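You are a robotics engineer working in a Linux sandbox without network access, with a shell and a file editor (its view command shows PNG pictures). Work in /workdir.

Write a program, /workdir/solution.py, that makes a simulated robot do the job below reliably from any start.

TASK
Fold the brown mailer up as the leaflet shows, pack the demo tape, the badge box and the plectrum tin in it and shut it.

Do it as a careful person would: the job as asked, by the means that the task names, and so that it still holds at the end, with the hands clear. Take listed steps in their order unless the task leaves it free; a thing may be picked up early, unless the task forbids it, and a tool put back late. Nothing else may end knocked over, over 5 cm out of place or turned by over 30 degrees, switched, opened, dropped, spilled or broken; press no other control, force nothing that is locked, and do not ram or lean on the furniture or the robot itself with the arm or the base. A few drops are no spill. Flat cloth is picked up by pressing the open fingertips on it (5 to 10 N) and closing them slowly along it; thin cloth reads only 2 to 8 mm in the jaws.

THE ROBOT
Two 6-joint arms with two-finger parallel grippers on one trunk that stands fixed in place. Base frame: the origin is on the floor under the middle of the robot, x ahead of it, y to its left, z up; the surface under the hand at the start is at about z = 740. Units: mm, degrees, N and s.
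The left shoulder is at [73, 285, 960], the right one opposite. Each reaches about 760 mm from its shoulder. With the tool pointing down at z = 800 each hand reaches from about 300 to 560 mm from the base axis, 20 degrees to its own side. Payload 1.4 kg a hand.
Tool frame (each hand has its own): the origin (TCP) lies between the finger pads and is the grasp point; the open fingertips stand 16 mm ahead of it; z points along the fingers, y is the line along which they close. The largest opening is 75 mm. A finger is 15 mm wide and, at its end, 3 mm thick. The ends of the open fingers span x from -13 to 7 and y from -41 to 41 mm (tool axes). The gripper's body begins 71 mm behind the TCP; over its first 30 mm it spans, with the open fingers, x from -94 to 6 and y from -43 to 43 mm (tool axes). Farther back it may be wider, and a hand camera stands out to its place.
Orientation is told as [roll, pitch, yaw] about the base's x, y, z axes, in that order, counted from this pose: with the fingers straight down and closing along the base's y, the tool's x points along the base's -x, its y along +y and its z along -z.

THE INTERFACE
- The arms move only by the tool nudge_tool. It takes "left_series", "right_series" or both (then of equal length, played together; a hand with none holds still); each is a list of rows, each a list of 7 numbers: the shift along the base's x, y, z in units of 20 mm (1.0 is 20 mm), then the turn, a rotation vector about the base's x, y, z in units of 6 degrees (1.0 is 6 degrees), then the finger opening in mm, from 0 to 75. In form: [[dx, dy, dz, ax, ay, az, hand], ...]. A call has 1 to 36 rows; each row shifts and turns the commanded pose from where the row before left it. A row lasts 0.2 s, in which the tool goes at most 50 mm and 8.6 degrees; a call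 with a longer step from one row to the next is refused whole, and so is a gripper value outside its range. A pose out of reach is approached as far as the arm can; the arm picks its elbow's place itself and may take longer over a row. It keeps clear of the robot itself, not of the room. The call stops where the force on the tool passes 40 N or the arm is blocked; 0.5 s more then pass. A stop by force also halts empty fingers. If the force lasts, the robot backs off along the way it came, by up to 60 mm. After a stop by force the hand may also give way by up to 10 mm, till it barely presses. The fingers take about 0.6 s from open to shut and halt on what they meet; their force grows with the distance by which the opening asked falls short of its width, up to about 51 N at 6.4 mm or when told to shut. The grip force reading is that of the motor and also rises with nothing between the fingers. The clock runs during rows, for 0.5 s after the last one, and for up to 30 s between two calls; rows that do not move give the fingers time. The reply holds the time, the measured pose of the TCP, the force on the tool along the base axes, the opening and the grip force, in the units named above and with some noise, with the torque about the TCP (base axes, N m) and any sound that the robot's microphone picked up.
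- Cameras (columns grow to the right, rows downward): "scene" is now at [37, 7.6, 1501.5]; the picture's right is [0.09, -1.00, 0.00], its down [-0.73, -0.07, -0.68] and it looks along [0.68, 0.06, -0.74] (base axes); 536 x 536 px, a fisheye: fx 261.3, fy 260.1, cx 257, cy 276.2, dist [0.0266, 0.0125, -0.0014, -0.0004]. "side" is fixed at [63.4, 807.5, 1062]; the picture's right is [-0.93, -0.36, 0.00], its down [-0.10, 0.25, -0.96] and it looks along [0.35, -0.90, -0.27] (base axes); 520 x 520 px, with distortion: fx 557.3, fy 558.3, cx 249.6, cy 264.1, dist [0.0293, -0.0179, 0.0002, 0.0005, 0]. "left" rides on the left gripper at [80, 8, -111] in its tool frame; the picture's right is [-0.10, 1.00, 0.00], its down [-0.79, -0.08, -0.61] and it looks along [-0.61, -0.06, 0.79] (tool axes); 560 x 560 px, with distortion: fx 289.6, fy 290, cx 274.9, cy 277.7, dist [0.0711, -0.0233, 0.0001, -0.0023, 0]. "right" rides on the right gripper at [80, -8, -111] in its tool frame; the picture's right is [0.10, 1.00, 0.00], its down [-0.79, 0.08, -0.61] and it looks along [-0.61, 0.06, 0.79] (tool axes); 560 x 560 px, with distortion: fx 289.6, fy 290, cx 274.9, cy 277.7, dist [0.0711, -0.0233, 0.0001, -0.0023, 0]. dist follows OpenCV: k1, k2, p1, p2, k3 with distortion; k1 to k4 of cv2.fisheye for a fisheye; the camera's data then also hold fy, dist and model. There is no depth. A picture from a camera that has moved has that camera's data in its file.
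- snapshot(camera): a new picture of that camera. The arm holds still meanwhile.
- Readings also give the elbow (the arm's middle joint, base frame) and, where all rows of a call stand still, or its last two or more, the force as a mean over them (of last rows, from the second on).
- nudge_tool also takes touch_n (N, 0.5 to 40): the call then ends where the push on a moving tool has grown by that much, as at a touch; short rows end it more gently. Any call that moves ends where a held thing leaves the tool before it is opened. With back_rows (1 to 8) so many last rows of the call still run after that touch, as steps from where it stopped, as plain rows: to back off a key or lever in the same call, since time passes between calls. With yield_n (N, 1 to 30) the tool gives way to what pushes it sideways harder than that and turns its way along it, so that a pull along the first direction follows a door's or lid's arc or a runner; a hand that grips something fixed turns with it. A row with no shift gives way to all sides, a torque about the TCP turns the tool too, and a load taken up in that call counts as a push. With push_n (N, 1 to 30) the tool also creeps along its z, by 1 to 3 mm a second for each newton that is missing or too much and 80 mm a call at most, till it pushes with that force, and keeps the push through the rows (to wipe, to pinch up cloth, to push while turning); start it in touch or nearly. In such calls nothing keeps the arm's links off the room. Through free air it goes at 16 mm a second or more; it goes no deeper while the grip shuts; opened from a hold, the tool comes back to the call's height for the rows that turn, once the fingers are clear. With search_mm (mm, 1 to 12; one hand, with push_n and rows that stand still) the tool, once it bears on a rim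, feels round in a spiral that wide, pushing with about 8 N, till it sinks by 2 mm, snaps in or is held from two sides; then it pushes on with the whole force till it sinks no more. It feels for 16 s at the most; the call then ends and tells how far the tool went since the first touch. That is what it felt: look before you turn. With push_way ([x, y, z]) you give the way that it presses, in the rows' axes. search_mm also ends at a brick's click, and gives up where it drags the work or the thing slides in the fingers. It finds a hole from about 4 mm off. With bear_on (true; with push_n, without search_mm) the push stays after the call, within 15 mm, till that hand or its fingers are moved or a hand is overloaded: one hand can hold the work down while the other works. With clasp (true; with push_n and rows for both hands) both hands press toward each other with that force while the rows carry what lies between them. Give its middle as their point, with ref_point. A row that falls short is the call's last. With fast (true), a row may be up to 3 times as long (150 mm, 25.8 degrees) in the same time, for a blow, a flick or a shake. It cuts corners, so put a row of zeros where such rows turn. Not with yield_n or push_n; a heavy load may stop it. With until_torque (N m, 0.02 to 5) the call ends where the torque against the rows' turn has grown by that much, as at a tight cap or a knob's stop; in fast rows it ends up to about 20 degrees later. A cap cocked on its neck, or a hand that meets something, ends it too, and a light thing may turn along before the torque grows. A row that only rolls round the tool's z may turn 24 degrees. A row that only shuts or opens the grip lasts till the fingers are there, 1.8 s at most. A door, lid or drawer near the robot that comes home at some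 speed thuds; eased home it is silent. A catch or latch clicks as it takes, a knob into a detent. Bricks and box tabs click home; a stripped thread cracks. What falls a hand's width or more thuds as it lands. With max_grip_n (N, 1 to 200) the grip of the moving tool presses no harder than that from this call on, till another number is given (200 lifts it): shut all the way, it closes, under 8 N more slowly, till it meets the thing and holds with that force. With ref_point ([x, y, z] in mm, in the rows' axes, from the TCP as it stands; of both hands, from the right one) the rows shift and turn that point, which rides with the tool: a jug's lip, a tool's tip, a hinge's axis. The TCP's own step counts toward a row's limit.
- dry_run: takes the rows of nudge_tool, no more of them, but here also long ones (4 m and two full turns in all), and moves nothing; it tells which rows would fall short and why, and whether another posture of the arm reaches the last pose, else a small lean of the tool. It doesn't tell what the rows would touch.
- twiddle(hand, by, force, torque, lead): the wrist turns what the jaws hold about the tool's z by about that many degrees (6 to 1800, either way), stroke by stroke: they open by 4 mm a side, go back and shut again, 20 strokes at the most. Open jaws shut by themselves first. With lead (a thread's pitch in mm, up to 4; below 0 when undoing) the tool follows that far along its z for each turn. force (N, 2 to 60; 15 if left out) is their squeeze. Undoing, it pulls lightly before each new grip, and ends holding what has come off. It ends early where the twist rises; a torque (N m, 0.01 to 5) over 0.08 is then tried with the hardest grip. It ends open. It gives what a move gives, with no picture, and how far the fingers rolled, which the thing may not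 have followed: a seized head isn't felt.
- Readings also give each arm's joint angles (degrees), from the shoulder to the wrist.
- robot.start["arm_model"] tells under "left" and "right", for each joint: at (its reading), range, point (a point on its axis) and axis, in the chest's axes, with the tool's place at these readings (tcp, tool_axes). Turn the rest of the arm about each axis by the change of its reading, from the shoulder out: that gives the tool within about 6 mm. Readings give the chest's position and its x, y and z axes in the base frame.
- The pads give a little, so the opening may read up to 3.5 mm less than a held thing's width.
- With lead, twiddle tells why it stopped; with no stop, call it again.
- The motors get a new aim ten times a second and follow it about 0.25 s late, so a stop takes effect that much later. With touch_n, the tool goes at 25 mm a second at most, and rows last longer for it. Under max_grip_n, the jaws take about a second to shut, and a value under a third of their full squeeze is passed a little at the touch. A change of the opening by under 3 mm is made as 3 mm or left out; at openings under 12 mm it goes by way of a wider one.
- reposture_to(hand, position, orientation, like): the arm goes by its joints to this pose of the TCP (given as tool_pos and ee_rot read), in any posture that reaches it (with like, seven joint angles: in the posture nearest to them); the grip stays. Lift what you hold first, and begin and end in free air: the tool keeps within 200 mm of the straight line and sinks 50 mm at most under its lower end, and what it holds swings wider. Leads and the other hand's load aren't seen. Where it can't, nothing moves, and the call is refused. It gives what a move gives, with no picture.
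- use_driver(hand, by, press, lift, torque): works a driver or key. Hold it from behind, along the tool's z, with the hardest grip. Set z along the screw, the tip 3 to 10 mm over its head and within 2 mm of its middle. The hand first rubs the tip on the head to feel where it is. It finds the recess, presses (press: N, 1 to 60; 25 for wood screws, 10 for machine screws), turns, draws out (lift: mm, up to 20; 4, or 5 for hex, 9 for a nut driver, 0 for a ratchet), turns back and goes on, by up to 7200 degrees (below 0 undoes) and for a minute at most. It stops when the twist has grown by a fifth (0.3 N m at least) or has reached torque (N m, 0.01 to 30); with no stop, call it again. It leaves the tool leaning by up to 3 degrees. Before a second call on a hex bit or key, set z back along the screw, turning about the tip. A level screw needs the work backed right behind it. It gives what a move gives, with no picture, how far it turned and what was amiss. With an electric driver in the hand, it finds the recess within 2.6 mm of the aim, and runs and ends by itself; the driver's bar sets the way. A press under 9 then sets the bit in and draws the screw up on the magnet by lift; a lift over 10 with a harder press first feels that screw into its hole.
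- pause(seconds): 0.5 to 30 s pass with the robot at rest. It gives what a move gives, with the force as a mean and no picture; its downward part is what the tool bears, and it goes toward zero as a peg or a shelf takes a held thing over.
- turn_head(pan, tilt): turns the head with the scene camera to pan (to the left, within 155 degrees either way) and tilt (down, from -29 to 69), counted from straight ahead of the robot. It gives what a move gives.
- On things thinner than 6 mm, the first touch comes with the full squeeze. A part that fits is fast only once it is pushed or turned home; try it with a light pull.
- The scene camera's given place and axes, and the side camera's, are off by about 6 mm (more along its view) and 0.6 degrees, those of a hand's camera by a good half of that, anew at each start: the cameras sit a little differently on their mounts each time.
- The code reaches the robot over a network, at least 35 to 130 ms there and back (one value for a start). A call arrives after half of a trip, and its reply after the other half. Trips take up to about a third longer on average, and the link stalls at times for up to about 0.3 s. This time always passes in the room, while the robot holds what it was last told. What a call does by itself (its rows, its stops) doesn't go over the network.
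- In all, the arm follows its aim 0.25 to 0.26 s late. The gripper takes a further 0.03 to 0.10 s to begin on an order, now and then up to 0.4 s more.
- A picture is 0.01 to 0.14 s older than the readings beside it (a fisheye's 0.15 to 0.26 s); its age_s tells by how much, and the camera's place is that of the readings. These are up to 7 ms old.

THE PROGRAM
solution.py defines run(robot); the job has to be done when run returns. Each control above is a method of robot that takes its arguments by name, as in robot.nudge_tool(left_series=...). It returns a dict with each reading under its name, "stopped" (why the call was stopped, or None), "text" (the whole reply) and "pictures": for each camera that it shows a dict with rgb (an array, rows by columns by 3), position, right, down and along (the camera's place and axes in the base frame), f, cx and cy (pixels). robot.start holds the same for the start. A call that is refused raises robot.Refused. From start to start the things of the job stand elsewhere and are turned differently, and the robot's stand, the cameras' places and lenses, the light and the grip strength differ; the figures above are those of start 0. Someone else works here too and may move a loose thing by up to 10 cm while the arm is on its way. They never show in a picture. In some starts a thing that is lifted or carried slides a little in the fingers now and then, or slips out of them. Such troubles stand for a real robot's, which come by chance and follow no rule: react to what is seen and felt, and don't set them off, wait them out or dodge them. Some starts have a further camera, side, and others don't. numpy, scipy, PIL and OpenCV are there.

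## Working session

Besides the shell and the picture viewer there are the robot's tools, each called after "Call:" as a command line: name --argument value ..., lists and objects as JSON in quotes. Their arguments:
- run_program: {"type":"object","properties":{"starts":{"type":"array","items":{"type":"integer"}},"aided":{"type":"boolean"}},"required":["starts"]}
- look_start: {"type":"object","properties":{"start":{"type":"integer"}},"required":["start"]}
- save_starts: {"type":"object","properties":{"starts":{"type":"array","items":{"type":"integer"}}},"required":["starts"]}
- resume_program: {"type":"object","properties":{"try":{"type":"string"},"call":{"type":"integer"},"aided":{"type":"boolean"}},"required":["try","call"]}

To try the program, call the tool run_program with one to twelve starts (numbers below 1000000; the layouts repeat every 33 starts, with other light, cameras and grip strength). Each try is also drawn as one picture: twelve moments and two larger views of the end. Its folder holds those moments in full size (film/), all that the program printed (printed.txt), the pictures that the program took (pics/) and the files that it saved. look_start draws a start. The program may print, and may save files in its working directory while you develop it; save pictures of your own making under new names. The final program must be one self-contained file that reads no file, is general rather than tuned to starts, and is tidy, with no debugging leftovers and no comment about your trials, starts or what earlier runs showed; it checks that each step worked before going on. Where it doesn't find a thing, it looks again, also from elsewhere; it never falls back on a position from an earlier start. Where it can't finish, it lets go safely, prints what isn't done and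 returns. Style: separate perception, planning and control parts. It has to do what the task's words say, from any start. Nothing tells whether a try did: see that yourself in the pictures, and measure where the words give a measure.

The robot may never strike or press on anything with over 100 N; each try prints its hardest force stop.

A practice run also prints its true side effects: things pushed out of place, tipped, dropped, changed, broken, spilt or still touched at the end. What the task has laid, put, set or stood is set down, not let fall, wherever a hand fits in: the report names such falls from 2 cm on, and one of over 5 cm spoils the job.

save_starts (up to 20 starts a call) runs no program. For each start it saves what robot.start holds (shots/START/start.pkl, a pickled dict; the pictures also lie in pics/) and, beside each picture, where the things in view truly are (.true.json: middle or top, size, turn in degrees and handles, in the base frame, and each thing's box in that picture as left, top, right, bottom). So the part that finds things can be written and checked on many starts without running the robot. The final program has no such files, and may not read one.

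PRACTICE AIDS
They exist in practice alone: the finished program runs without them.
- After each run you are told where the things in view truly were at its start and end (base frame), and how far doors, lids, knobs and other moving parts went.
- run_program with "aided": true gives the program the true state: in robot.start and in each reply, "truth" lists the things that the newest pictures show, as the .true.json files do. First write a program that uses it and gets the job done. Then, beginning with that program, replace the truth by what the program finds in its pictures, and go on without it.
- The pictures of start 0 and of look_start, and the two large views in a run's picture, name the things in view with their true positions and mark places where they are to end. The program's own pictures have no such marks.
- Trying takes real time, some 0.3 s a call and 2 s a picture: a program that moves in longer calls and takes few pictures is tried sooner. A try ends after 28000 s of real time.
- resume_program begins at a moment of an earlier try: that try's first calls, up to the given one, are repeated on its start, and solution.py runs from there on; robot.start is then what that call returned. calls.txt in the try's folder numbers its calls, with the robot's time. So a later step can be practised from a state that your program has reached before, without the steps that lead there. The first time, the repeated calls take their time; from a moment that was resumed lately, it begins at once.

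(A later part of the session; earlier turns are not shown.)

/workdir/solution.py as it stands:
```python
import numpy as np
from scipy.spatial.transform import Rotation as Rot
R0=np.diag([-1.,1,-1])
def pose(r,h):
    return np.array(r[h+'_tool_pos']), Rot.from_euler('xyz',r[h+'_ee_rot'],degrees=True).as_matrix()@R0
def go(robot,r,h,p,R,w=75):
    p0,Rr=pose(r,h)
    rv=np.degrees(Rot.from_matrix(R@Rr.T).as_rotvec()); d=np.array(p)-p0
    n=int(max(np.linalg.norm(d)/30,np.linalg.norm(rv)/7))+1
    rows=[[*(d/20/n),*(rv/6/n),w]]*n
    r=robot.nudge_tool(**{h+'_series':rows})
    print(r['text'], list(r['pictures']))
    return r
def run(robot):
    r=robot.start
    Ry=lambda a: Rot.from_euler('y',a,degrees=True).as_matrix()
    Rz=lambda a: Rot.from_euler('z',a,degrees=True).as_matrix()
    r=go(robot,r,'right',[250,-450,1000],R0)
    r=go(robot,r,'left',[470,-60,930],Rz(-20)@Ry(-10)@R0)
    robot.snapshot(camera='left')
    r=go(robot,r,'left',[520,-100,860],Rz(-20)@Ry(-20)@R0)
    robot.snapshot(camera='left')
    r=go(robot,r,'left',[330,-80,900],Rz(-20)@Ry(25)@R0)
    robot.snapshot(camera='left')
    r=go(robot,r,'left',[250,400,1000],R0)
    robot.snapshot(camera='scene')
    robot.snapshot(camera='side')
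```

Call:
run_program --starts '[0]' --aided true

```text
start 0: the program ran to its end; ended at 9 s after 10 calls; force stops 0; side effects: none; picture: runs/003_start0/film.png
truly, at the start (base frame, mm): brown mailer middle [351.0, -104.0, 741.0], turned -109.0 degrees; demo tape middle [315.0, 322.0, 775.0], turned -53.0 degrees; brown mailer inside top [354.0, -105.0, 743.0], turned -109.0 degrees; badge box middle [414.0, -403.0, 749.0], turned -108.0 degrees; plectrum tin middle [431.0, -503.0, 748.0], turned -37.0 degrees; brown mailer left front ear middle [300.0, 32.0, 741.0], turned to -0.0 degrees (shut 90.0, open 0.0); brown mailer front wall middle [263.0, -74.0, 741.0], turned to 0.0 degrees (shut 90.0, open 0.0); brown mailer left outer wall middle [392.0, 17.0, 741.0], turned to -0.0 degrees (shut 90.0, open 0.0); brown mailer left wall top middle [405.0, 54.0, 741.0], turned to 0.0 degrees (shut 90.0, open 0.0); brown mailer right inner wall middle [284.0, -299.0, 741.0], turned to 0.0 degrees (shut 90.0, open 0.0); brown mailer right wall top middle [296.0, -262.0, 741.0], turned to 0.0 degrees (shut 90.0, open 0.0); brown mailer left inner wall middle [417.0, 92.0, 741.0], turned to 0.0 degrees (shut 90.0, open 0.0); brown mailer right outer wall middle [309.0, -224.0, 741.0], turned to -0.0 degrees (shut 90.0, open 0.0); brown mailer right front ear middle [227.0, -181.0, 741.0], turned to -0.0 degrees (shut 90.0, open 0.0); brown mailer right back ear middle [401.0, -240.0, 741.0], turned to 0.0 degrees (shut 90.0, open 0.0); brown mailer left back ear middle [474.0, -27.0, 741.0], turned to 0.0 degrees (shut 90.0, open 0.0)
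truly, at the end (base frame, mm): brown mailer middle [351.0, -104.0, 741.0], turned -109.0 degrees; demo tape middle [315.0, 322.0, 775.0], turned -53.0 degrees; brown mailer inside top [354.0, -105.0, 743.0], turned -109.0 degrees; badge box middle [414.0, -403.0, 749.0], turned -108.0 degrees; plectrum tin middle [431.0, -503.0, 748.0], turned -37.0 degrees; brown mailer right inner wall middle [284.0, -299.0, 741.0], turned to 0.0 degrees (shut 90.0, open 0.0); brown mailer right wall top middle [296.0, -262.0, 741.0], turned to 0.0 degrees (shut 90.0, open 0.0); brown mailer right outer wall middle [309.0, -224.0, 741.0], turned to -0.0 degrees (shut 90.0, open 0.0); brown mailer right back ear middle [401.0, -240.0, 741.0], turned to 0.0 degrees (shut 90.0, open 0.0); brown mailer right front ear middle [227.0, -181.0, 741.0], turned to -0.0 degrees (shut 90.0, open 0.0); brown mailer right lid wing middle [490.0, -264.0, 741.0], turned to 0.0 degrees (shut 90.0, open 0.0); brown mailer left inner wall middle [417.0, 92.0, 741.0], turned to 0.0 degrees (shut 90.0, open 0.0); brown mailer back wall middle [439.0, -134.0, 741.0], turned to -0.0 degrees (shut 90.0, open 0.0)
truly, parts that move: brown mailer left front ear turns from 90 (shut) to 0 (open) degrees: -0 at the start, -0 to -0 on the way, -0 at the end; brown mailer front wall turns from 90 (shut) to 0 (open) degrees: 0 at the start, 0 to 0 on the way, 0 at the end; brown mailer left outer wall turns from 90 (shut) to 0 (open) degrees: -0 at the start, -0 to -0 on the way, -0 at the end; brown mailer left wall top turns from 90 (shut) to 0 (open) degrees: 0 at the start, 0 to 0 on the way, 0 at the end; brown mailer right inner wall turns from 90 (shut) to 0 (open) degrees: 0 at the start, 0 to 0 on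 the way, 0 at the end; brown mailer right wall top turns from 90 (shut) to 0 (open) degrees: 0 at the start, 0 to 0 on the way, 0 at the end; brown mailer left inner wall turns from 90 (shut) to 0 (open) degrees: 0 at the start, 0 to 0 on the way, 0 at the end; brown mailer right outer wall turns from 90 (shut) to 0 (open) degrees: -0 at the start, -0 to -0 on the way, -0 at the end
t_ee_rot: [-2.3, -10.4, -13.2]
left_force: [-0.4, 1.0, 0.1]
left_ft_torque: [-0.06, -0.03, 0.04]
left_width: 75.0
left_grip_force: 0.1
left_joint angles: [43.0, 58.5, 0.0, 26.3, 85.0, 93.2, 29.3]
left_elbow: [239.1, 133.0, 1098.1]
left hand out of reach, approached as far as the arm can: row 1 (row 1: joint 4 at its end (1 is at the shoulder); short by 10.0 mm and 1.0 degrees)
right_tool_pos: [249.7, -450.5, 999.7]
right_ee_rot: [-0.3, 0.0, -0.1]
right_force: [-0.7, 0.6, -0.4]
right_ft_torque: [-0.03, 0.0, -0.03]
right_width: 75.0
right_grip_force: 0.0
right_joint angles: [-32.7, 1.2, 0.0, 98.9, 79.7, 90.2, -32.5]
right_elbow: [82.0, -314.0, 1224.1]
left joints allow a turn about the tool's z of: [0.0, -90.0]
chest position: [0.2, 0.1, 959.8]
chest axes: [[1.0, 0.0, 0.0], [0.0, 1.0, 0.0], [0.0, 0.0, 1.0]]
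head pan, tilt: [5.2, 47.3] []
clock: 5.2
left_tool_pos: [412.8, -46.8, 930.4]
left_ee_rot: [-2.6, -10.8, -13.2]
left_force: [0.7, -1.1, -0.3]
left_ft_torque: [-0.03, -0.09, 0.02]
left_width: 75.0
left_grip_force: 0.2
left_joint angles: [43.1, 60.4, 0.0, 24.0, 84.9, 93.1, 29.4]
left_elbow: [242.0, 129.9, 1091.0]
left hand out of reach, approached as far as the arm can: row 1 (row 1: joint 4 at its end (1 is at the shoulder); short by 13.0 mm and 5.0 degrees)
right_tool_pos: [249.8, -450.5, 999.8]
right_ee_rot: [-0.3, 0.0, -0.1]
right_force: [-2.0, 0.9, -0.1]
right_ft_torque: [0.01, 0.03, -0.01]
right_width: 75.0
right_grip_force: 0.0
right_joint angles: [-32.7, 1.2, 0.0, 98.9, 79.7, 90.2, -32.5]
right_elbow: [82.0, -314.0, 1224.1]
left joints allow a turn about the tool's z of: [0.0, -90.0]
chest position: [0.2, 0.1, 959.8]
chest axes: [[1.0, 0.0, 0.0], [0.0, 1.0, 0.0], [0.0, 0.0, 1.0]]
head pan, tilt: [5.2, 47.3] []
clock: 9.3
left_tool_pos: [242.5, 410.0, 994.1]
left_ee_rot: [1.7, 2.8, -0.3]
left_force: [-0.9, -1.4, -0.7]
left_ft_torque: [0.02, -0.04, 0.01]
left_width: 75.0
left_grip_force: 0.0
left_joint angles: [-24.1, -2.8, 0.0, 104.7, 80.0, 92.7, -24.3]
left_elbow: [66.9, 302.8, 1224.0]
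right_tool_pos: [249.9, -450.6, 999.9]
right_ee_rot: [-0.3, 0.0, -0.1]
right_force: [-0.3, 0.4, -0.3]
right_ft_torque: [0.01, -0.05, -0.01]
right_width: 75.0
right_grip_force: 0.1
right_joint angles: [-32.7, 1.2, 0.0, 98.9, 79.7, 90.2, -32.5]
right_elbow: [82.0, -314.0, 1224.1]
left joints allow a turn about the tool's z of: [90.0, -150.0]
chest position: [0.2, 0.1, 959.8]
chest axes: [[1.0, 0.0, 0.0], [0.0, 1.0, 0.0], [0.0, 0.0, 1.0]]
head pan, tilt: [5.2, 47.3] []
```

```bash
cd /workdir; ls -R runs | head -60; cat runs/003_start0/calls.txt; head -50 runs/003_start0/printed.txt
```

```text
runs:
003_start0

runs/003_start0:
calls.txt
film
film.png
pics
printed.txt
solution.py

runs/003_start0/film:
00_0s.png
01_0s.png
02_5s.png
03_5s.png
04_5s.png
05_5s.png
06_9s.png
07_9s.png
08_9s.png
09_9s.png
10_9s.png
11_9s.png

runs/003_start0/pics:
000_left.json
000_left.png
000_right.json
000_right.png
000_scene.json
000_scene.png
000_side.json
000_side.png
003_left.json
003_left.png
005_left.json
005_left.png
008_left.json
008_left.png
010_scene.json
010_scene.png
011_side.json
011_side.png
1 1.8 s nudge_tool
2 3.5 s nudge_tool
3 3.6 s snapshot
4 4.4 s nudge_tool
5 4.5 s snapshot
6 5.2 s nudge_tool
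7 5.3 s snapshot
8 9.3 s nudge_tool
9 9.3 s snapshot
10 9.4 s snapshot
clock: 1.8
left_tool_pos: [274.2, 15.6, 953.8]
left_ee_rot: [-0.3, -0.6, -0.2]
left_force: [0.3, 0.0, 0.8]
left_ft_torque: [-0.06, 0.0, 0.0]
left_width: 75.0
left_grip_force: 0.1
left_joint angles: [47.9, 24.5, 0.0, 80.6, 74.3, 90.3, 47.7]
left_elbow: [147.1, 204.0, 1200.0]
right_tool_pos: [249.7, -450.2, 999.6]
right_ee_rot: [-0.2, 0.0, -0.1]
right_force: [-1.4, 1.5, -1.8]
right_ft_torque: [0.01, -0.04, -0.04]
right_width: 75.0
right_grip_force: 0.1
right_joint angles: [-32.6, 1.2, 0.0, 99.0, 79.7, 90.2, -32.5]
right_elbow: [82.0, -314.0, 1224.1]
right joints allow a turn about the tool's z of: [160.0, -80.0]
chest position: [0.2, 0.1, 959.8]
chest axes: [[1.0, 0.0, 0.0], [0.0, 1.0, 0.0], [0.0, 0.0, 1.0]]
head pan, tilt: [5.2, 47.3] []
clock: 3.5
left_tool_pos: [396.9, -34.3, 941.5]
left_ee_rot: [-1.8, -8.2, -12.3]
left_force: [-2.6, 2.2, -1.4]
left_ft_torque: [-0.04, -0.07, 0.01]
left_width: 75.0
left_grip_force: 0.1
left_joint angles: [43.0, 55.7, 0.0, 30.3, 86.0, 92.6, 30.4]
left_elbow: [234.1, 136.9, 1108.9]
left hand out of reach, approached as far as the arm can: row 6 (row 6: joint 4 at its end (1 is at the shoulder); short by 28.0 mm and 3.0 degrees)
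right_tool_pos: [249.8, -450.5, 999.7]
right_ee_rot: [-0.3, 0.0, -0.1]
right_force: [-1.4, 1.1, -1.6]
right_ft_torque: [-0.03, -0.02, -0.03]
right_width: 75.0
right_grip_force: 0.2
right_joint angles: [-32.7, 1.2, 0.0, 98.9, 79.7, 90.2, -32.5]
right_elbow: [82.0, -314.0, 1224.1]
left joints allow a turn about the tool's z of: [0.0, -90.0]
chest position: [0.2, 0.1, 959.8]
chest axes: [[1.0, 0.0, 0.0], [0.0, 1.0, 0.0], [0.0, 0.0, 1.0]]
head pan, tilt: [5.2, 47.3] []
clock: 4.4
left_tool_pos: [408.5, -42.6, 935.3]
left_ee_rot: [-2.3, -10.4, -13.2]
left_force: [-0.4, 1.0, 0.1]
left_ft_torque: [-0.06, -0.03, 0.04]
left_width: 75.0
left_grip_force: 0.1
```

View /workdir/runs/003_start0/film.png

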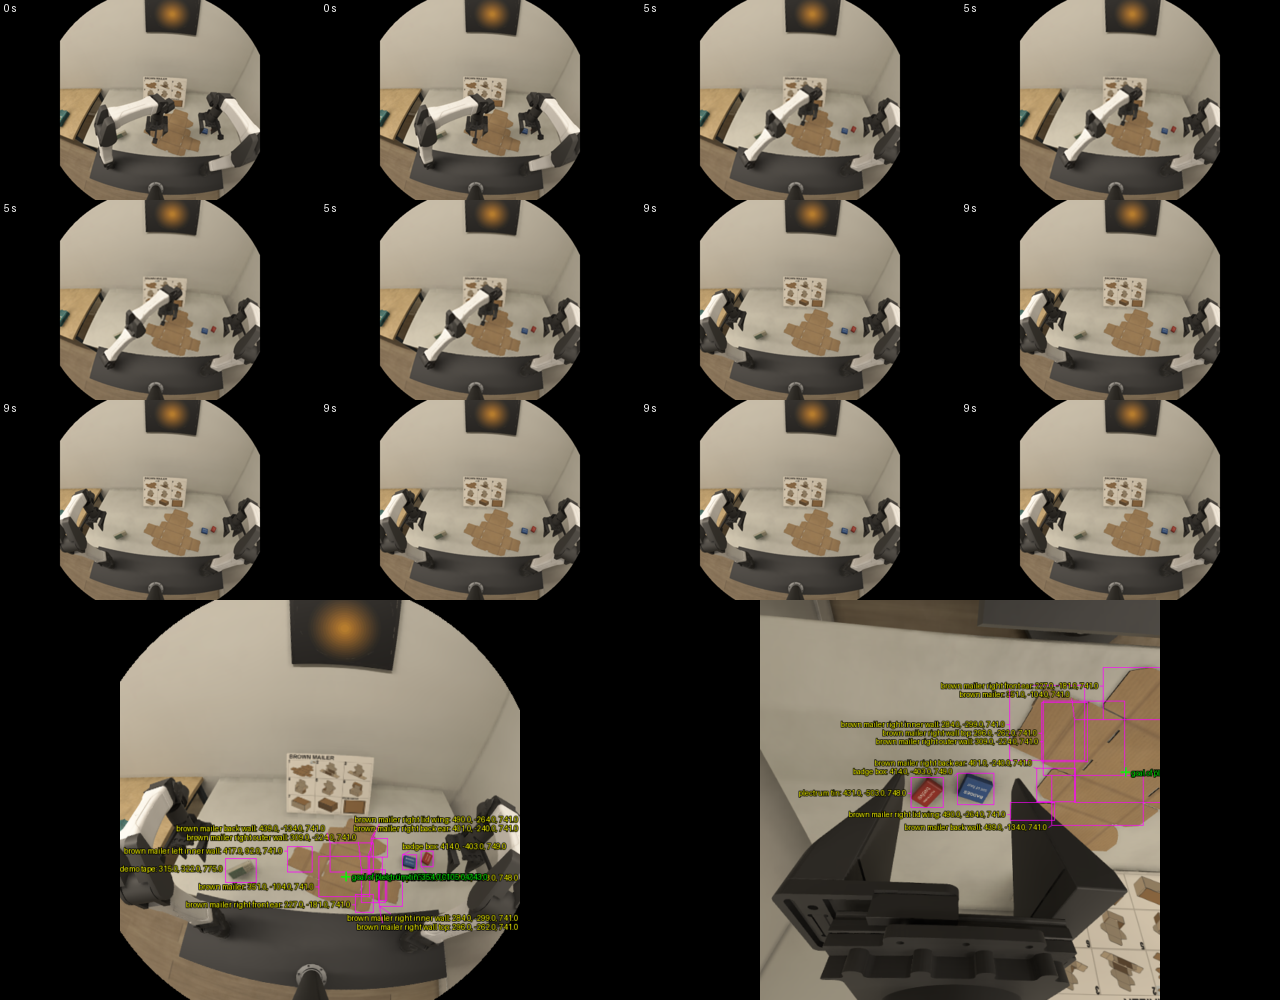

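```bash
cd /workdir; cat > tools/kin0.py <<'E'
import pickle,numpy as np
from scipy.spatial.transform import Rotation as Rot
np.set_printoptions(precision=2,suppress=True,linewidth=150)
for s in [0,1,5]:
  st=pickle.load(open(f'shots/{s}/start.pkl','rb'))
  for h in ['left','right']:
    m=st['arm_model'][h]
    # bring to zero pose
    P=np.array(m['point']);A=np.array(m['axis']);q=np.array(m['at']);t=np.array(m['tcp']);T=np.array(m['tool_axes']).T
    for i in range(7):
        if i==2: continue
        R=Rot.from_rotvec(-np.radians(q[i])*A[i]/np.linalg.norm(A[i])).as_matrix()
        for j in range(i+1,7):
            P[j]=P[i]+R@(P[j]-P[i]);A[j]=R@A[j]
        t=P[i]+R@(t-P[i]);T=R@T
    print(s,h,q);print(np.hstack([P,A]));print(t);print(T)
E
python3 tools/kin0.py | head -60
python3 -c "
import cv2
im=cv2.imread('runs/003_start0/pics/010_scene.png')
cv2.imwrite('tmp/m.png',cv2.resize(im[195:430,180:420],None,fx=5,fy=5,interpolation=cv2.INTER_CUBIC))"
```

```text
0 left [47.93 24.49  0.   80.57 74.35 90.27 47.69]
[[ 60.   300.   -40.9    0.     0.    -1.  ]
 [ 80.04 299.96   0.    -0.     1.     0.  ]
 [ 80.04 299.96   0.     0.     0.     0.  ]
 [ 80.02 299.96 263.94  -0.     1.    -0.  ]
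 [ 19.99 299.96 508.96  -0.     1.    -0.  ]
 [-19.46 300.03 582.97  -1.     0.     0.  ]
 [ 19.99 264.74 582.92  -0.     1.     0.  ]]
[ 64.05 133.78 582.92]
[[ 1.  0.  0.]
 [ 0. -0. -1.]
 [-0.  1. -0.]]
0 right [  4.44  -1.99   0.   102.35  79.5   89.55   4.39]
[[  60.   -300.    -40.9     0.      0.      1.  ]
 [  79.96 -299.95    0.      0.      1.      0.  ]
 [  79.96 -299.95    0.      0.      0.      0.  ]
 [  80.   -299.94  263.96    0.      1.      0.  ]
 [  19.98 -300.02  508.9     0.      1.      0.  ]
 [ -19.57 -300.    582.9     1.     -0.      0.  ]
 [  19.92 -264.7   582.93    0.      1.      0.  ]]
[  63.97 -133.78  582.95]
[[ 1. -0.  0.]
 [-0.  0.  1.]
 [-0. -1.  0.]]
1 left [-27.62   5.18   0.    97.3   77.19  90.68 -27.32]
[[ 60.   300.   -40.9    0.     0.    -1.  ]
 [ 79.95 299.95   0.     0.     1.     0.  ]
 [ 79.95 299.95   0.     0.     0.     0.  ]
 [ 79.96 300.   263.98   0.     1.     0.  ]
 [ 19.89 299.97 509.01   0.     1.     0.  ]
 [-19.54 300.   583.04  -1.     0.    -0.  ]
 [ 19.92 264.72 583.08   0.     1.     0.  ]]
[ 63.87 133.7  583.08]
[[ 1. -0. -0.]
 [-0. -0. -1.]
 [ 0.  1. -0.]]
1 right [15.69 12.43  0.   91.38 75.82 89.55 15.61]
[[  60.   -300.    -40.9     0.      0.      1.  ]
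 [  79.94 -299.99   -0.      0.      1.      0.  ]
 [  79.94 -299.99   -0.      0.      0.      0.  ]
 [  80.04 -299.99  264.01    0.      1.      0.  ]
 [  20.04 -299.98  508.96    0.      1.     -0.  ]
 [ -19.47 -299.99  582.92    1.     -0.      0.  ]
 [  20.06 -264.65  582.96    0.      1.      0.  ]]
[  64.1  -133.63  582.92]
[[ 1.  0.  0.]
 [-0.  0.  1.]
 [ 0. -1.  0.]]
5 left [45.83 20.27  0.   86.82 72.4  90.24 45.46]
[[ 60.   300.   -40.9    0.     0.    -1.  ]
 [ 80.01 299.94   0.     0.     1.     0.  ]
 [ 80.01 299.94   0.     0.     0.     0.  ]
 [ 79.98 299.92 264.04   0.     1.    -0.  ]
 [ 20.02 299.96 509.07   0.     1.    -0.  ]
 [-19.49 299.98 583.02  -1.    -0.     0.  ]
 [ 20.01 264.63 583.01  -0.     1.     0.  ]]
[ 64.02 133.63 583.08]
[[ 1.  0.  0.]
 [ 0.  0. -1.]
 [-0.  1. -0.]]
```

View /workdir/tmp/m.png

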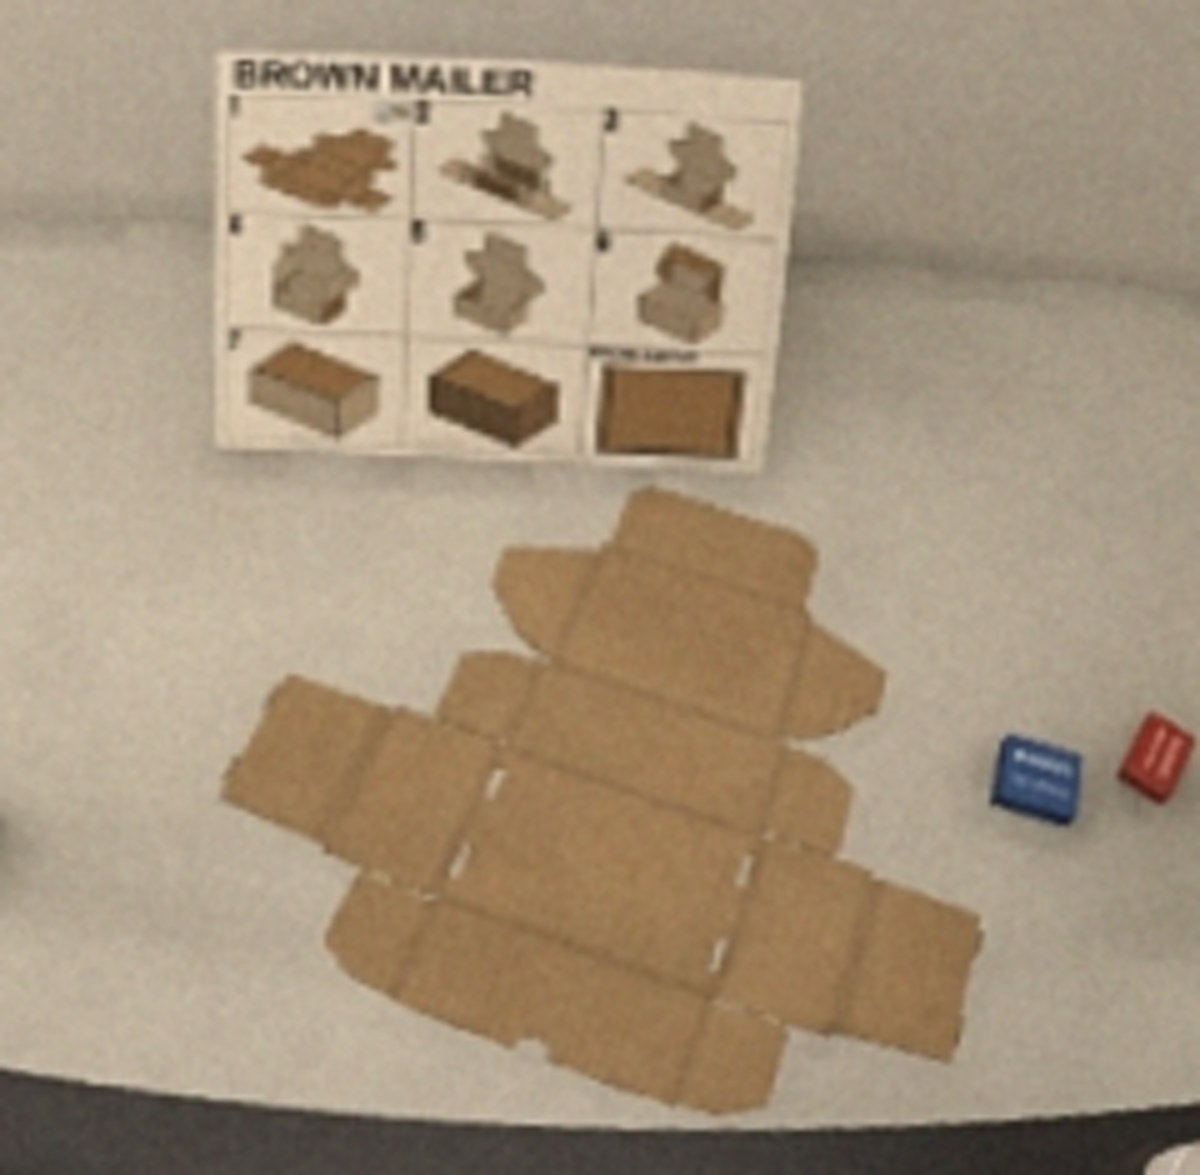

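```bash
cd /workdir; mkdir -p dev; cat > dev/kin.py <<'E'
import numpy as np
from scipy.spatial.transform import Rotation as Rot
R0=np.diag([-1.,1,-1])
def Rx(a): return Rot.from_euler('x',a,degrees=True).as_matrix()
def Ry(a): return Rot.from_euler('y',a,degrees=True).as_matrix()
def Rz(a): return Rot.from_euler('z',a,degrees=True).as_matrix()
SG={'left':1,'right':-1}
LIM=np.array([[-148,173],[-88,118],[2,175],[-88,88],[2,178],[-118,118]],float)
def fk(h,q,all=False):
    s=SG[h]
    R=Rz(-s*q[0]); p=np.array([60,300*s,960.])+R@[20,0,0]; P=[p]
    R=R@Ry(q[1]); p=p+R@[0,0,264]; P.append(p)
    R=R@Ry(q[2]); p=p+R@[-60,0,245]; P.append(p)
    R=R@Ry(q[3]); p=p+R@[0,0,74]; P.append(p)
    R=R@Rx(-s*q[4])@Ry(q[5])@Rx(90*s)
    p=p+R@[44,0,166.3]
    return (p,R,P) if all else (p,R)
def ik(h,p,R):
    s=SG[h]
    W=p-R@[44,0,166.3]
    d=W[:2]-[60,300*s]; a=np.degrees(np.arctan2(d[1],d[0])); r=np.hypot(*d)-20
    L=Rz(-a)@R; z=L[:,2]
    pitch=np.degrees(np.arctan2(z[0],z[2]))%360
    q5=np.degrees(np.arctan2(np.hypot(z[0],z[2]),-s*z[1]))
    M=(Ry(pitch)@Rx(-s*q5)).T@L@Rx(-90*s)
    q6=np.degrees(np.arctan2(M[0,2],M[0,0]))
    x=r-74*np.sin(np.radians(pitch)); y=W[2]-960-74*np.cos(np.radians(pitch))
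    l1=264;l2=np.hypot(60,245); c=(x*x+y*y-l1*l1-l2*l2)/(2*l1*l2)
    if abs(c)>1: return None
    e=np.arccos(c)
    q2=np.degrees(np.arctan2(x,y)-np.arctan2(l2*np.sin(e),l1+l2*np.cos(e)))
    q3=np.degrees(e+np.arctan2(60,245))
    return np.array([-s*a,q2,q3,pitch-q2-q3,q5,q6])
def margin(h,p,R):
    q=ik(h,np.array(p,float),R)
    if q is None: return -99
    return min((q-LIM[:,0]).min(),(LIM[:,1]-q).min(), q[2]-14)
if __name__=='__main__':
    import pickle
    np.set_printoptions(precision=1,suppress=True,linewidth=200)
    st=pickle.load(open('shots/0/start.pkl','rb'))
    for h in SG:
        q=np.delete(st[h+'_joint angles'],2); p,R=fk(h,q); print(p,st[h+'_tool_pos'],q,ik(h,p,R))
    for z in [745,820,900]:
      print('z',z)
      for tilt in [-30,-15,0,15,30,45,60,75,90]:
        for roll in [0,90]:
          rs=[r for r in range(50,800,10) if margin('left',[60+r,300,z],Ry(-tilt)@R0@Rz(roll))>3]
          print('  tilt',tilt,'roll',roll,(rs[0],rs[-1]) if rs else None,end='')
        print()
E
python3 dev/kin.py
```

```text
[273.9  16.  953.6] [274.0, 15.6, 953.8] [47.9 24.5 80.6 74.4 90.3 47.7] [47.9 24.5 80.6 74.4 90.3 47.7]
[ 278.5 -278.3  998.6] [278.1, -278.5, 998.5] [  4.4  -2.  102.3  79.5  89.5   4.4] [  4.4  -2.  102.3  79.5  89.5   4.4]
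z 745
  tilt -30 roll 0 (50, 350)  tilt -30 roll 90 (50, 380)
  tilt -15 roll 0 (50, 420)  tilt -15 roll 90 (50, 460)
  tilt 0 roll 0 (80, 490)  tilt 0 roll 90 (110, 530)
  tilt 15 roll 0 (140, 550)  tilt 15 roll 90 (180, 590)
  tilt 30 roll 0 (200, 610)  tilt 30 roll 90 (240, 650)
  tilt 45 roll 0 (260, 670)  tilt 45 roll 90 (50, 700)
  tilt 60 roll 0 (340, 710)  tilt 60 roll 90 (50, 730)
  tilt 75 roll 0 (490, 740)  tilt 75 roll 90 (50, 740)
  tilt 90 roll 0 (600, 740)  tilt 90 roll 90 (50, 720)
z 820
  tilt -30 roll 0 (50, 320)  tilt -30 roll 90 (50, 340)
  tilt -15 roll 0 (50, 400)  tilt -15 roll 90 (50, 440)
  tilt 0 roll 0 (50, 480)  tilt 0 roll 90 (50, 520)
  tilt 15 roll 0 (50, 540)  tilt 15 roll 90 (100, 580)
  tilt 30 roll 0 (150, 610)  tilt 30 roll 90 (200, 640)
  tilt 45 roll 0 (240, 670)  tilt 45 roll 90 (50, 700)
  tilt 60 roll 0 (310, 720)  tilt 60 roll 90 (50, 740)
  tilt 75 roll 0 (410, 750)  tilt 75 roll 90 (50, 760)
  tilt 90 roll 0 (570, 760)  tilt 90 roll 90 (50, 750)
z 900
  tilt -30 roll 0 (50, 240)  tilt -30 roll 90 (50, 240)
  tilt -15 roll 0 (50, 350)  tilt -15 roll 90 (50, 370)
  tilt 0 roll 0 (50, 440)  tilt 0 roll 90 (50, 480)
  tilt 15 roll 0 (50, 520)  tilt 15 roll 90 (50, 560)
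  tilt 30 roll 0 (50, 580)  tilt 30 roll 90 (80, 630)
  tilt 45 roll 0 (120, 650)  tilt 45 roll 90 (100, 690)
  tilt 60 roll 0 (190, 710)  tilt 60 roll 90 (50, 730)
  tilt 75 roll 0 (330, 750)  tilt 75 roll 90 (50, 760)
  tilt 90 roll 0 (490, 770)  tilt 90 roll 90 (50, 770)
```

```bash
cd /workdir; cat > dev/base.py <<'E'
import pickle
np.set_printoptions(precision=1,suppress=True,linewidth=200)
def pose(r,h):
    return np.array(r[h+'_tool_pos']), Rot.from_euler('xyz',r[h+'_ee_rot'],degrees=True).as_matrix()@R0
class Bot:
    def __init__(s,robot):
        s.robot=robot; s.r=robot.start; s.w={h:s.r[h+'_width'] for h in SG}; s.n=0; s.log=[]
    def pose(s,h): return pose(s.r,h)
    def path(s,verbose=True,step=30,ang=7,hold=0,**kw):
        rows={}
        for h in SG:
            if h in kw:
                way=kw.pop(h); p0,Rr=s.pose(h); out=[]
                for wp in way:
                    p,R=np.array(wp[0],float),wp[1]
                    if len(wp)>2: s.w[h]=wp[2]
                    rv=np.degrees(Rot.from_matrix(R@Rr.T).as_rotvec()); d=p-p0
                    n=int(max(np.linalg.norm(d)/step,np.linalg.norm(rv)/ang))+1
                    out+=[[*(d/20/n),*(rv/6/n),s.w[h]]]*n
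                    p0,Rr=p,R
                rows[h]=out; s.goal=(h,p0,Rr)
        n=max(map(len,rows.values()))+hold
        for h in rows: rows[h]+=[[0]*6+[s.w[h]]]*(n-len(rows[h]))
        for i in range(0,n,36):
            s.r=s.robot.nudge_tool(**{h+'_series':[[float(x) for x in r] for r in rows[h][i:i+36]] for h in rows},**kw); s.n+=1
            if s.r['stopped']: break
        if verbose:
            for h in rows:
                p,R=s.pose(h)
                print(s.n,h,p,s.r[h+'_ee_rot'],'F',s.r[h+'_force'],'w',s.r[h+'_width'],'err',(p-s.goal[1]) if h==s.goal[0] else '',s.r['stopped'] or '',[l for l in s.r['text'].split('\n') if 'reach' in l or 'sound' in l or 'heard' in l])
        return s.r
    def snap(s,cam):
        r=s.robot.snapshot(camera=cam); s.n+=1; s.last=r
        s.log.append(r)
        return r
    def save(s,name='log.pkl'):
        pickle.dump(s.log,open(name,'wb'))
def aim(h,p,tilt=0,roll=0):
    a=np.degrees(np.arctan2(p[1]-300*SG[h],p[0]-60))
    return (p,Rz(a)@Ry(-tilt)@R0@Rz(roll))
E
cat > dev/e1.py <<'E'
def run(robot):
    b=Bot(robot)
    b.path(left=[aim('left',[250,400,1000])],right=[aim('right',[480,-230,900],60)])
    r=b.snap('right'); print(r.keys()); print(r['text']); print(r.get('truth'))
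    b.path(right=[aim('right',[560,-220,850],70)]); b.snap('right')
    b.path(right=[aim('right',[580,-220,920],70)]); b.snap('right')
    b.path(right=[aim('right',[400,-220,900],30)])
    for p,t in [([330,-240,830],-15),([330,-130,850],-10),([430,-170,850],0),([460,-240,830],0)]:
        b.path(right=[aim('right',p,t)]); b.snap('right')
    b.path(right=[aim('right',[330,-130,900],0)])
    for i in range(3): b.path(right=[b.pose('right')])
    b.path(right=[aim('right',[250,-450,1000],0)])
    for p,t in [([400,70,830],0),([330,20,850],0)]:
        b.path(left=[aim('left',p,t)]); b.snap('left')
    b.path(left=[([300,330,900],R0)]); b.snap('side')
    b.path(left=[([300,330,900],R0,0)]); b.snap('side'); b.snap('left')
    b.path(left=[([300,330,900],Rz(70)@R0,0)]); b.snap('side')
    b.path(left=[([300,330,900],Rz(70)@R0,75)]); b.snap('side')
    b.save()
E
cat dev/kin.py | sed '/^if __name__/,$d' > dev/kin_.py; cat dev/kin_.py dev/base.py dev/e1.py > solution.py
```

```text
(no output)
```

Call:
run_program --starts '[0]' --aided true

```text
start 0: the program ran to its end; ended at 34 s after 33 calls; force stops 0; side effects: none; picture: runs/004_start0/film.png
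truly, at the start (base frame, mm): brown mailer middle [351.0, -104.0, 741.0], turned -109.0 degrees; demo tape middle [315.0, 322.0, 775.0], turned -53.0 degrees; brown mailer inside top [354.0, -105.0, 743.0], turned -109.0 degrees; badge box middle [414.0, -403.0, 749.0], turned -108.0 degrees; plectrum tin middle [431.0, -503.0, 748.0], turned -37.0 degrees; brown mailer left front ear middle [300.0, 32.0, 741.0], turned to -0.0 degrees (shut 90.0, open 0.0); brown mailer front wall middle [263.0, -74.0, 741.0], turned to 0.0 degrees (shut 90.0, open 0.0); brown mailer left outer wall middle [392.0, 17.0, 741.0], turned to -0.0 degrees (shut 90.0, open 0.0); brown mailer left wall top middle [405.0, 54.0, 741.0], turned to 0.0 degrees (shut 90.0, open 0.0); brown mailer right inner wall middle [284.0, -299.0, 741.0], turned to 0.0 degrees (shut 90.0, open 0.0); brown mailer right wall top middle [296.0, -262.0, 741.0], turned to 0.0 degrees (shut 90.0, open 0.0); brown mailer left inner wall middle [417.0, 92.0, 741.0], turned to 0.0 degrees (shut 90.0, open 0.0); brown mailer right outer wall middle [309.0, -224.0, 741.0], turned to -0.0 degrees (shut 90.0, open 0.0); brown mailer right front ear middle [227.0, -181.0, 741.0], turned to -0.0 degrees (shut 90.0, open 0.0); brown mailer right back ear middle [401.0, -240.0, 741.0], turned to 0.0 degrees (shut 90.0, open 0.0); brown mailer left back ear middle [474.0, -27.0, 741.0], turned to 0.0 degrees (shut 90.0, open 0.0)
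truly, at the end (base frame, mm): brown mailer middle [351.0, -104.0, 741.0], turned -109.0 degrees; demo tape middle [315.0, 322.0, 775.0], turned -53.0 degrees; brown mailer inside top [354.0, -105.0, 743.0], turned -109.0 degrees; badge box middle [414.0, -403.0, 749.0], turned -108.0 degrees; plectrum tin middle [431.0, -503.0, 748.0], turned -37.0 degrees; brown mailer right inner wall middle [284.0, -299.0, 741.0], turned to 0.0 degrees (shut 90.0, open 0.0); brown mailer left inner wall middle [417.0, 92.0, 741.0], turned to 0.0 degrees (shut 90.0, open 0.0); brown mailer right wall top middle [296.0, -262.0, 741.0], turned to 0.0 degrees (shut 90.0, open 0.0); brown mailer left wall top middle [405.0, 54.0, 741.0], turned to 0.0 degrees (shut 90.0, open 0.0); brown mailer left front ear middle [300.0, 32.0, 741.0], turned to -0.0 degrees (shut 90.0, open 0.0); brown mailer right outer wall middle [309.0, -224.0, 741.0], turned to -0.0 degrees (shut 90.0, open 0.0); brown mailer left outer wall middle [392.0, 17.0, 741.0], turned to -0.0 degrees (shut 90.0, open 0.0); brown mailer right back ear middle [401.0, -240.0, 741.0], turned to 0.0 degrees (shut 90.0, open 0.0); brown mailer right front ear middle [227.0, -181.0, 741.0], turned to -0.0 degrees (shut 90.0, open 0.0); brown mailer right lid wing middle [490.0, -264.0, 741.0], turned to 0.0 degrees (shut 90.0, open 0.0); brown mailer left back ear middle [474.0, -27.0, 741.0], turned to 0.0 degrees (shut 90.0, open 0.0)
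truly, parts that move: brown mailer left front ear turns from 90 (shut) to 0 (open) degrees: -0 at the start, -0 to -0 on the way, -0 at the end; brown mailer front wall turns from 90 (shut) to 0 (open) degrees: 0 at the start, 0 to 0 on the way, 0 at the end; brown mailer left outer wall turns from 90 (shut) to 0 (open) degrees: -0 at the start, -0 to -0 on the way, -0 at the end; brown mailer left wall top turns from 90 (shut) to 0 (open) degrees: 0 at the start, 0 to 0 on the way, 0 at the end; brown mailer right inner wall turns from 90 (shut) to 0 (open) degrees: 0 at the start, 0 to 0 on the way, 0 at the end; brown mailer right wall top turns from 90 (shut) to 0 (open) degrees: 0 at the start, 0 to 0 on the way, 0 at the end; brown mailer left inner wall turns from 90 (shut) to 0 (open) degrees: 0 at the start, 0 to 0 on the way, 0 at the end; brown mailer right outer wall turns from 90 (shut) to 0 (open) degrees: -0 at the start, -0 to -0 on the way, -0 at the end
 'shut_open': [90.0, 0.0]}, {'name': 'brown mailer left back ear', 'centre': [474.0, -27.0, 741.0], 'handles': [[476.0, -8.0, 741.0]], 'moves': 'turns', 'axis': [0.95, -0.32, 0.0], 'pivot': [468.0, -52.0, 741.0], 'now': 0.0, 'shut_open': [90.0, 0.0]}, {'name': 'brown mailer right inner wall', 'centre': [284.0, -299.0, 741.0], 'handles': [[274.0, -326.0, 741.0]], 'moves': 'turns', 'axis': [-0.95, 0.32, 0.0], 'pivot': [295.0, -265.0, 741.0], 'now': 0.0, 'shut_open': [90.0, 0.0]}, {'name': 'brown mailer right front ear', 'centre': [227.0, -181.0, 741.0], 'handles': [[225.0, -200.0, 741.0]], 'moves': 'turns', 'axis': [-0.95, 0.32, 0.0], 'pivot': [234.0, -156.0, 741.0], 'now': -0.0, 'shut_open': [90.0, 0.0]}]
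3 right [ 553.6 -220.8  842.5] [-0.6, -68.7, 9.7] F [-2.0, 0.5, 0.8] w 75.0 err [-6.4 -0.8 -7.5]  []
5 right [ 582.8 -216.2  912.9] [-0.4, -69.9, 9.6] F [1.3, -1.0, -1.4] w 75.0 err [ 2.8  3.8 -7.1]  []
7 right [ 400.  -224.1  902.6] [0.1, -30.1, 12.8] F [0.6, -0.5, -0.3] w 75.0 err [ 0.  -4.1  2.6]  []
8 right [ 331.1 -237.7  837. ] [0.4, 13.6, 13.0] F [-2.5, -0.7, -0.3] w 75.0 err [1.1 2.3 7. ]  []
10 right [ 330.4 -130.6  849. ] [0.0, 10.3, 31.6] F [-1.4, 1.4, -0.3] w 75.0 err [ 0.4 -0.6 -1. ]  []
12 right [ 426.  -168.6  850.8] [-0.5, 0.6, 19.9] F [-0.1, -0.4, 0.0] w 75.0 err [-4.   1.4  0.8]  []
14 right [ 462.4 -239.1  833.4] [-0.2, -0.2, 8.7] F [-2.5, -1.5, -0.6] w 75.0 err [2.4 0.9 3.4]  []
16 right [ 335.2 -131.5  893.4] [0.5, -0.1, 31.8] F [1.9, 1.2, -1.0] w 75.0 err [ 5.2 -1.5 -6.6]  []
17 right [ 334.9 -131.3  893.3] [0.4, -0.1, 31.9] F [1.5, 0.8, 0.2] w 75.0 err [-0.3  0.2 -0.1]  []
18 right [ 334.9 -131.3  893.3] [0.4, -0.1, 31.9] F [1.5, 0.6, -1.1] w 75.0 err [0. 0. 0.]  []
19 right [ 334.8 -131.3  893.3] [0.4, -0.1, 31.9] F [1.6, 0.2, 0.6] w 75.0 err [-0.1  0.   0. ]  []
20 right [ 245.1 -450.6  999.7] [-0.3, -0.1, -38.3] F [-0.9, 1.1, -1.1] w 75.0 err [-4.9 -0.6 -0.3]  []
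21 left [398.4  68.2 833.7] [-0.8, 0.2, -33.5] F [-2.2, 1.9, 0.1] w 75.0 err [-1.6 -1.8  3.7]  []
23 left [331.8  20.3 843. ] [-0.2, 1.1, -46.1] F [1.6, -0.5, 0.4] w 75.0 err [ 1.8  0.3 -7. ]  []
25 left [300.4 328.9 901.6] [1.0, -0.3, -0.9] F [1.6, -0.7, -1.2] w 75.0 err [ 0.4 -1.1  1.6]  []
27 left [300.4 330.4 901.1] [-0.3, -0.5, 0.2] F [0.9, 0.1, -0.2] w 0.0 err [0.4 0.4 1.1]  []
30 left [299.4 331.3 901.4] [0.0, 0.2, 69.1] F [1.5, 0.6, -0.9] w 0.0 err [-0.6  1.3  1.4]  []
32 left [298.4 329.8 899.7] [0.1, 0.3, 70.5] F [0.0, -0.3, 0.0] w 75.0 err [-1.6 -0.2 -0.3]  []
```

```bash
cd /workdir; ls runs/*/ ; ls runs/*4*/pics | grep png; cut -c1-300 runs/*4*/printed.txt
```

```text
runs/003_start0/:
calls.txt
film
film.png
pics
printed.txt
solution.py

runs/004_start0/:
calls.txt
film
film.png
log.pkl
pics
printed.txt
solution.py
000_left.png
000_right.png
000_scene.png
000_side.png
002_right.png
004_right.png
007_right.png
010_right.png
013_right.png
015_right.png
017_right.png
026_left.png
028_left.png
030_side.png
033_side.png
034_left.png
036_side.png
038_side.png
1 left [250.4 400.6 999.7] [0.6, -0.4, 27.7] F [-2.2, 0.1, -1.0] w 75.0 err   []
1 right [ 482.1 -232.2  907.2] [0.2, -60.6, 8.8] F [0.2, 0.4, 1.3] w 75.0 err [ 2.1 -2.2  7.2]  []
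dict_keys(['stopped', 'text', 'taken', 'truth', 'pictures'])
taken
[{'name': 'brown mailer', 'centre': [351.0, -104.0, 741.0], 'size': [181.0, 113.0, 3.0], 'yaw': -109.0, 'tilt': 0, 'foot_top_z': [740.0, 743.0]}, {'name': 'demo tape', 'centre': [315.0, 322.0, 775.0], 'size': [110.0, 17.0, 70.0], 'yaw': -53.0, 'tilt': 0, 'foot_top_z': [740.0, 810.0]}, {'name': 'brow
3 right [ 553.6 -220.8  842.5] [-0.6, -68.7, 9.7] F [-2.0, 0.5, 0.8] w 75.0 err [-6.4 -0.8 -7.5]  []
5 right [ 582.8 -216.2  912.9] [-0.4, -69.9, 9.6] F [1.3, -1.0, -1.4] w 75.0 err [ 2.8  3.8 -7.1]  []
7 right [ 400.  -224.1  902.6] [0.1, -30.1, 12.8] F [0.6, -0.5, -0.3] w 75.0 err [ 0.  -4.1  2.6]  []
8 right [ 331.1 -237.7  837. ] [0.4, 13.6, 13.0] F [-2.5, -0.7, -0.3] w 75.0 err [1.1 2.3 7. ]  []
10 right [ 330.4 -130.6  849. ] [0.0, 10.3, 31.6] F [-1.4, 1.4, -0.3] w 75.0 err [ 0.4 -0.6 -1. ]  []
12 right [ 426.  -168.6  850.8] [-0.5, 0.6, 19.9] F [-0.1, -0.4, 0.0] w 75.0 err [-4.   1.4  0.8]  []
14 right [ 462.4 -239.1  833.4] [-0.2, -0.2, 8.7] F [-2.5, -1.5, -0.6] w 75.0 err [2.4 0.9 3.4]  []
16 right [ 335.2 -131.5  893.4] [0.5, -0.1, 31.8] F [1.9, 1.2, -1.0] w 75.0 err [ 5.2 -1.5 -6.6]  []
17 right [ 334.9 -131.3  893.3] [0.4, -0.1, 31.9] F [1.5, 0.8, 0.2] w 75.0 err [-0.3  0.2 -0.1]  []
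18 right [ 334.9 -131.3  893.3] [0.4, -0.1, 31.9] F [1.5, 0.6, -1.1] w 75.0 err [0. 0. 0.]  []
19 right [ 334.8 -131.3  893.3] [0.4, -0.1, 31.9] F [1.6, 0.2, 0.6] w 75.0 err [-0.1  0.   0. ]  []
20 right [ 245.1 -450.6  999.7] [-0.3, -0.1, -38.3] F [-0.9, 1.1, -1.1] w 75.0 err [-4.9 -0.6 -0.3]  []
21 left [398.4  68.2 833.7] [-0.8, 0.2, -33.5] F [-2.2, 1.9, 0.1] w 75.0 err [-1.6 -1.8  3.7]  []
23 left [331.8  20.3 843. ] [-0.2, 1.1, -46.1] F [1.6, -0.5, 0.4] w 75.0 err [ 1.8  0.3 -7. ]  []
25 left [300.4 328.9 901.6] [1.0, -0.3, -0.9] F [1.6, -0.7, -1.2] w 75.0 err [ 0.4 -1.1  1.6]  []
27 left [300.4 330.4 901.1] [-0.3, -0.5, 0.2] F [0.9, 0.1, -0.2] w 0.0 err [0.4 0.4 1.1]  []
30 left [299.4 331.3 901.4] [0.0, 0.2, 69.1] F [1.5, 0.6, -0.9] w 0.0 err [-0.6  1.3  1.4]  []
32 left [298.4 329.8 899.7] [0.1, 0.3, 70.5] F [0.0, -0.3, 0.0] w 75.0 err [-1.6 -0.2 -0.3]  []
```

```bash
cd /workdir; cat > tools/mont.py <<'E'
import sys,cv2,numpy as np,glob
# mont.py out cols scale files...
out,cols,sc=sys.argv[1],int(sys.argv[2]),float(sys.argv[3])
ims=[]
for f in sys.argv[4:]:
    im=cv2.imread(f); c=np.zeros((560,560,3),np.uint8); c[:im.shape[0],:im.shape[1]]=im[:560,:560]
    if 'left' in f.split('/')[-1] or 'right' in f.split('/')[-1]: c=np.ascontiguousarray(c[::-1,::-1])
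    c=cv2.resize(c,None,fx=sc,fy=sc,interpolation=cv2.INTER_CUBIC if sc>1 else cv2.INTER_AREA)
    cv2.putText(c,f.split('/')[-1][:-4],(5,15),0,0.5,(0,255,255),1); ims.append(c)
while len(ims)%cols: ims.append(ims[0]*0)
cv2.imwrite(out,np.vstack([np.hstack(ims[i:i+cols]) for i in range(0,len(ims),cols)]))
E
P=runs/004_start0/pics; python3 tools/mont.py tmp/m.png 2 1.4 $P/004_right.png $P/007_right.png;  python3 tools/mont.py tmp/m2.png 3 1 $P/010_right.png $P/013_right.png $P/015_right.png $P/017_right.png $P/026_left.png $P/028_left.png; python3 tools/mont.py tmp/m3.png 3 1 $P/03*png
```

```text
(no output)
```

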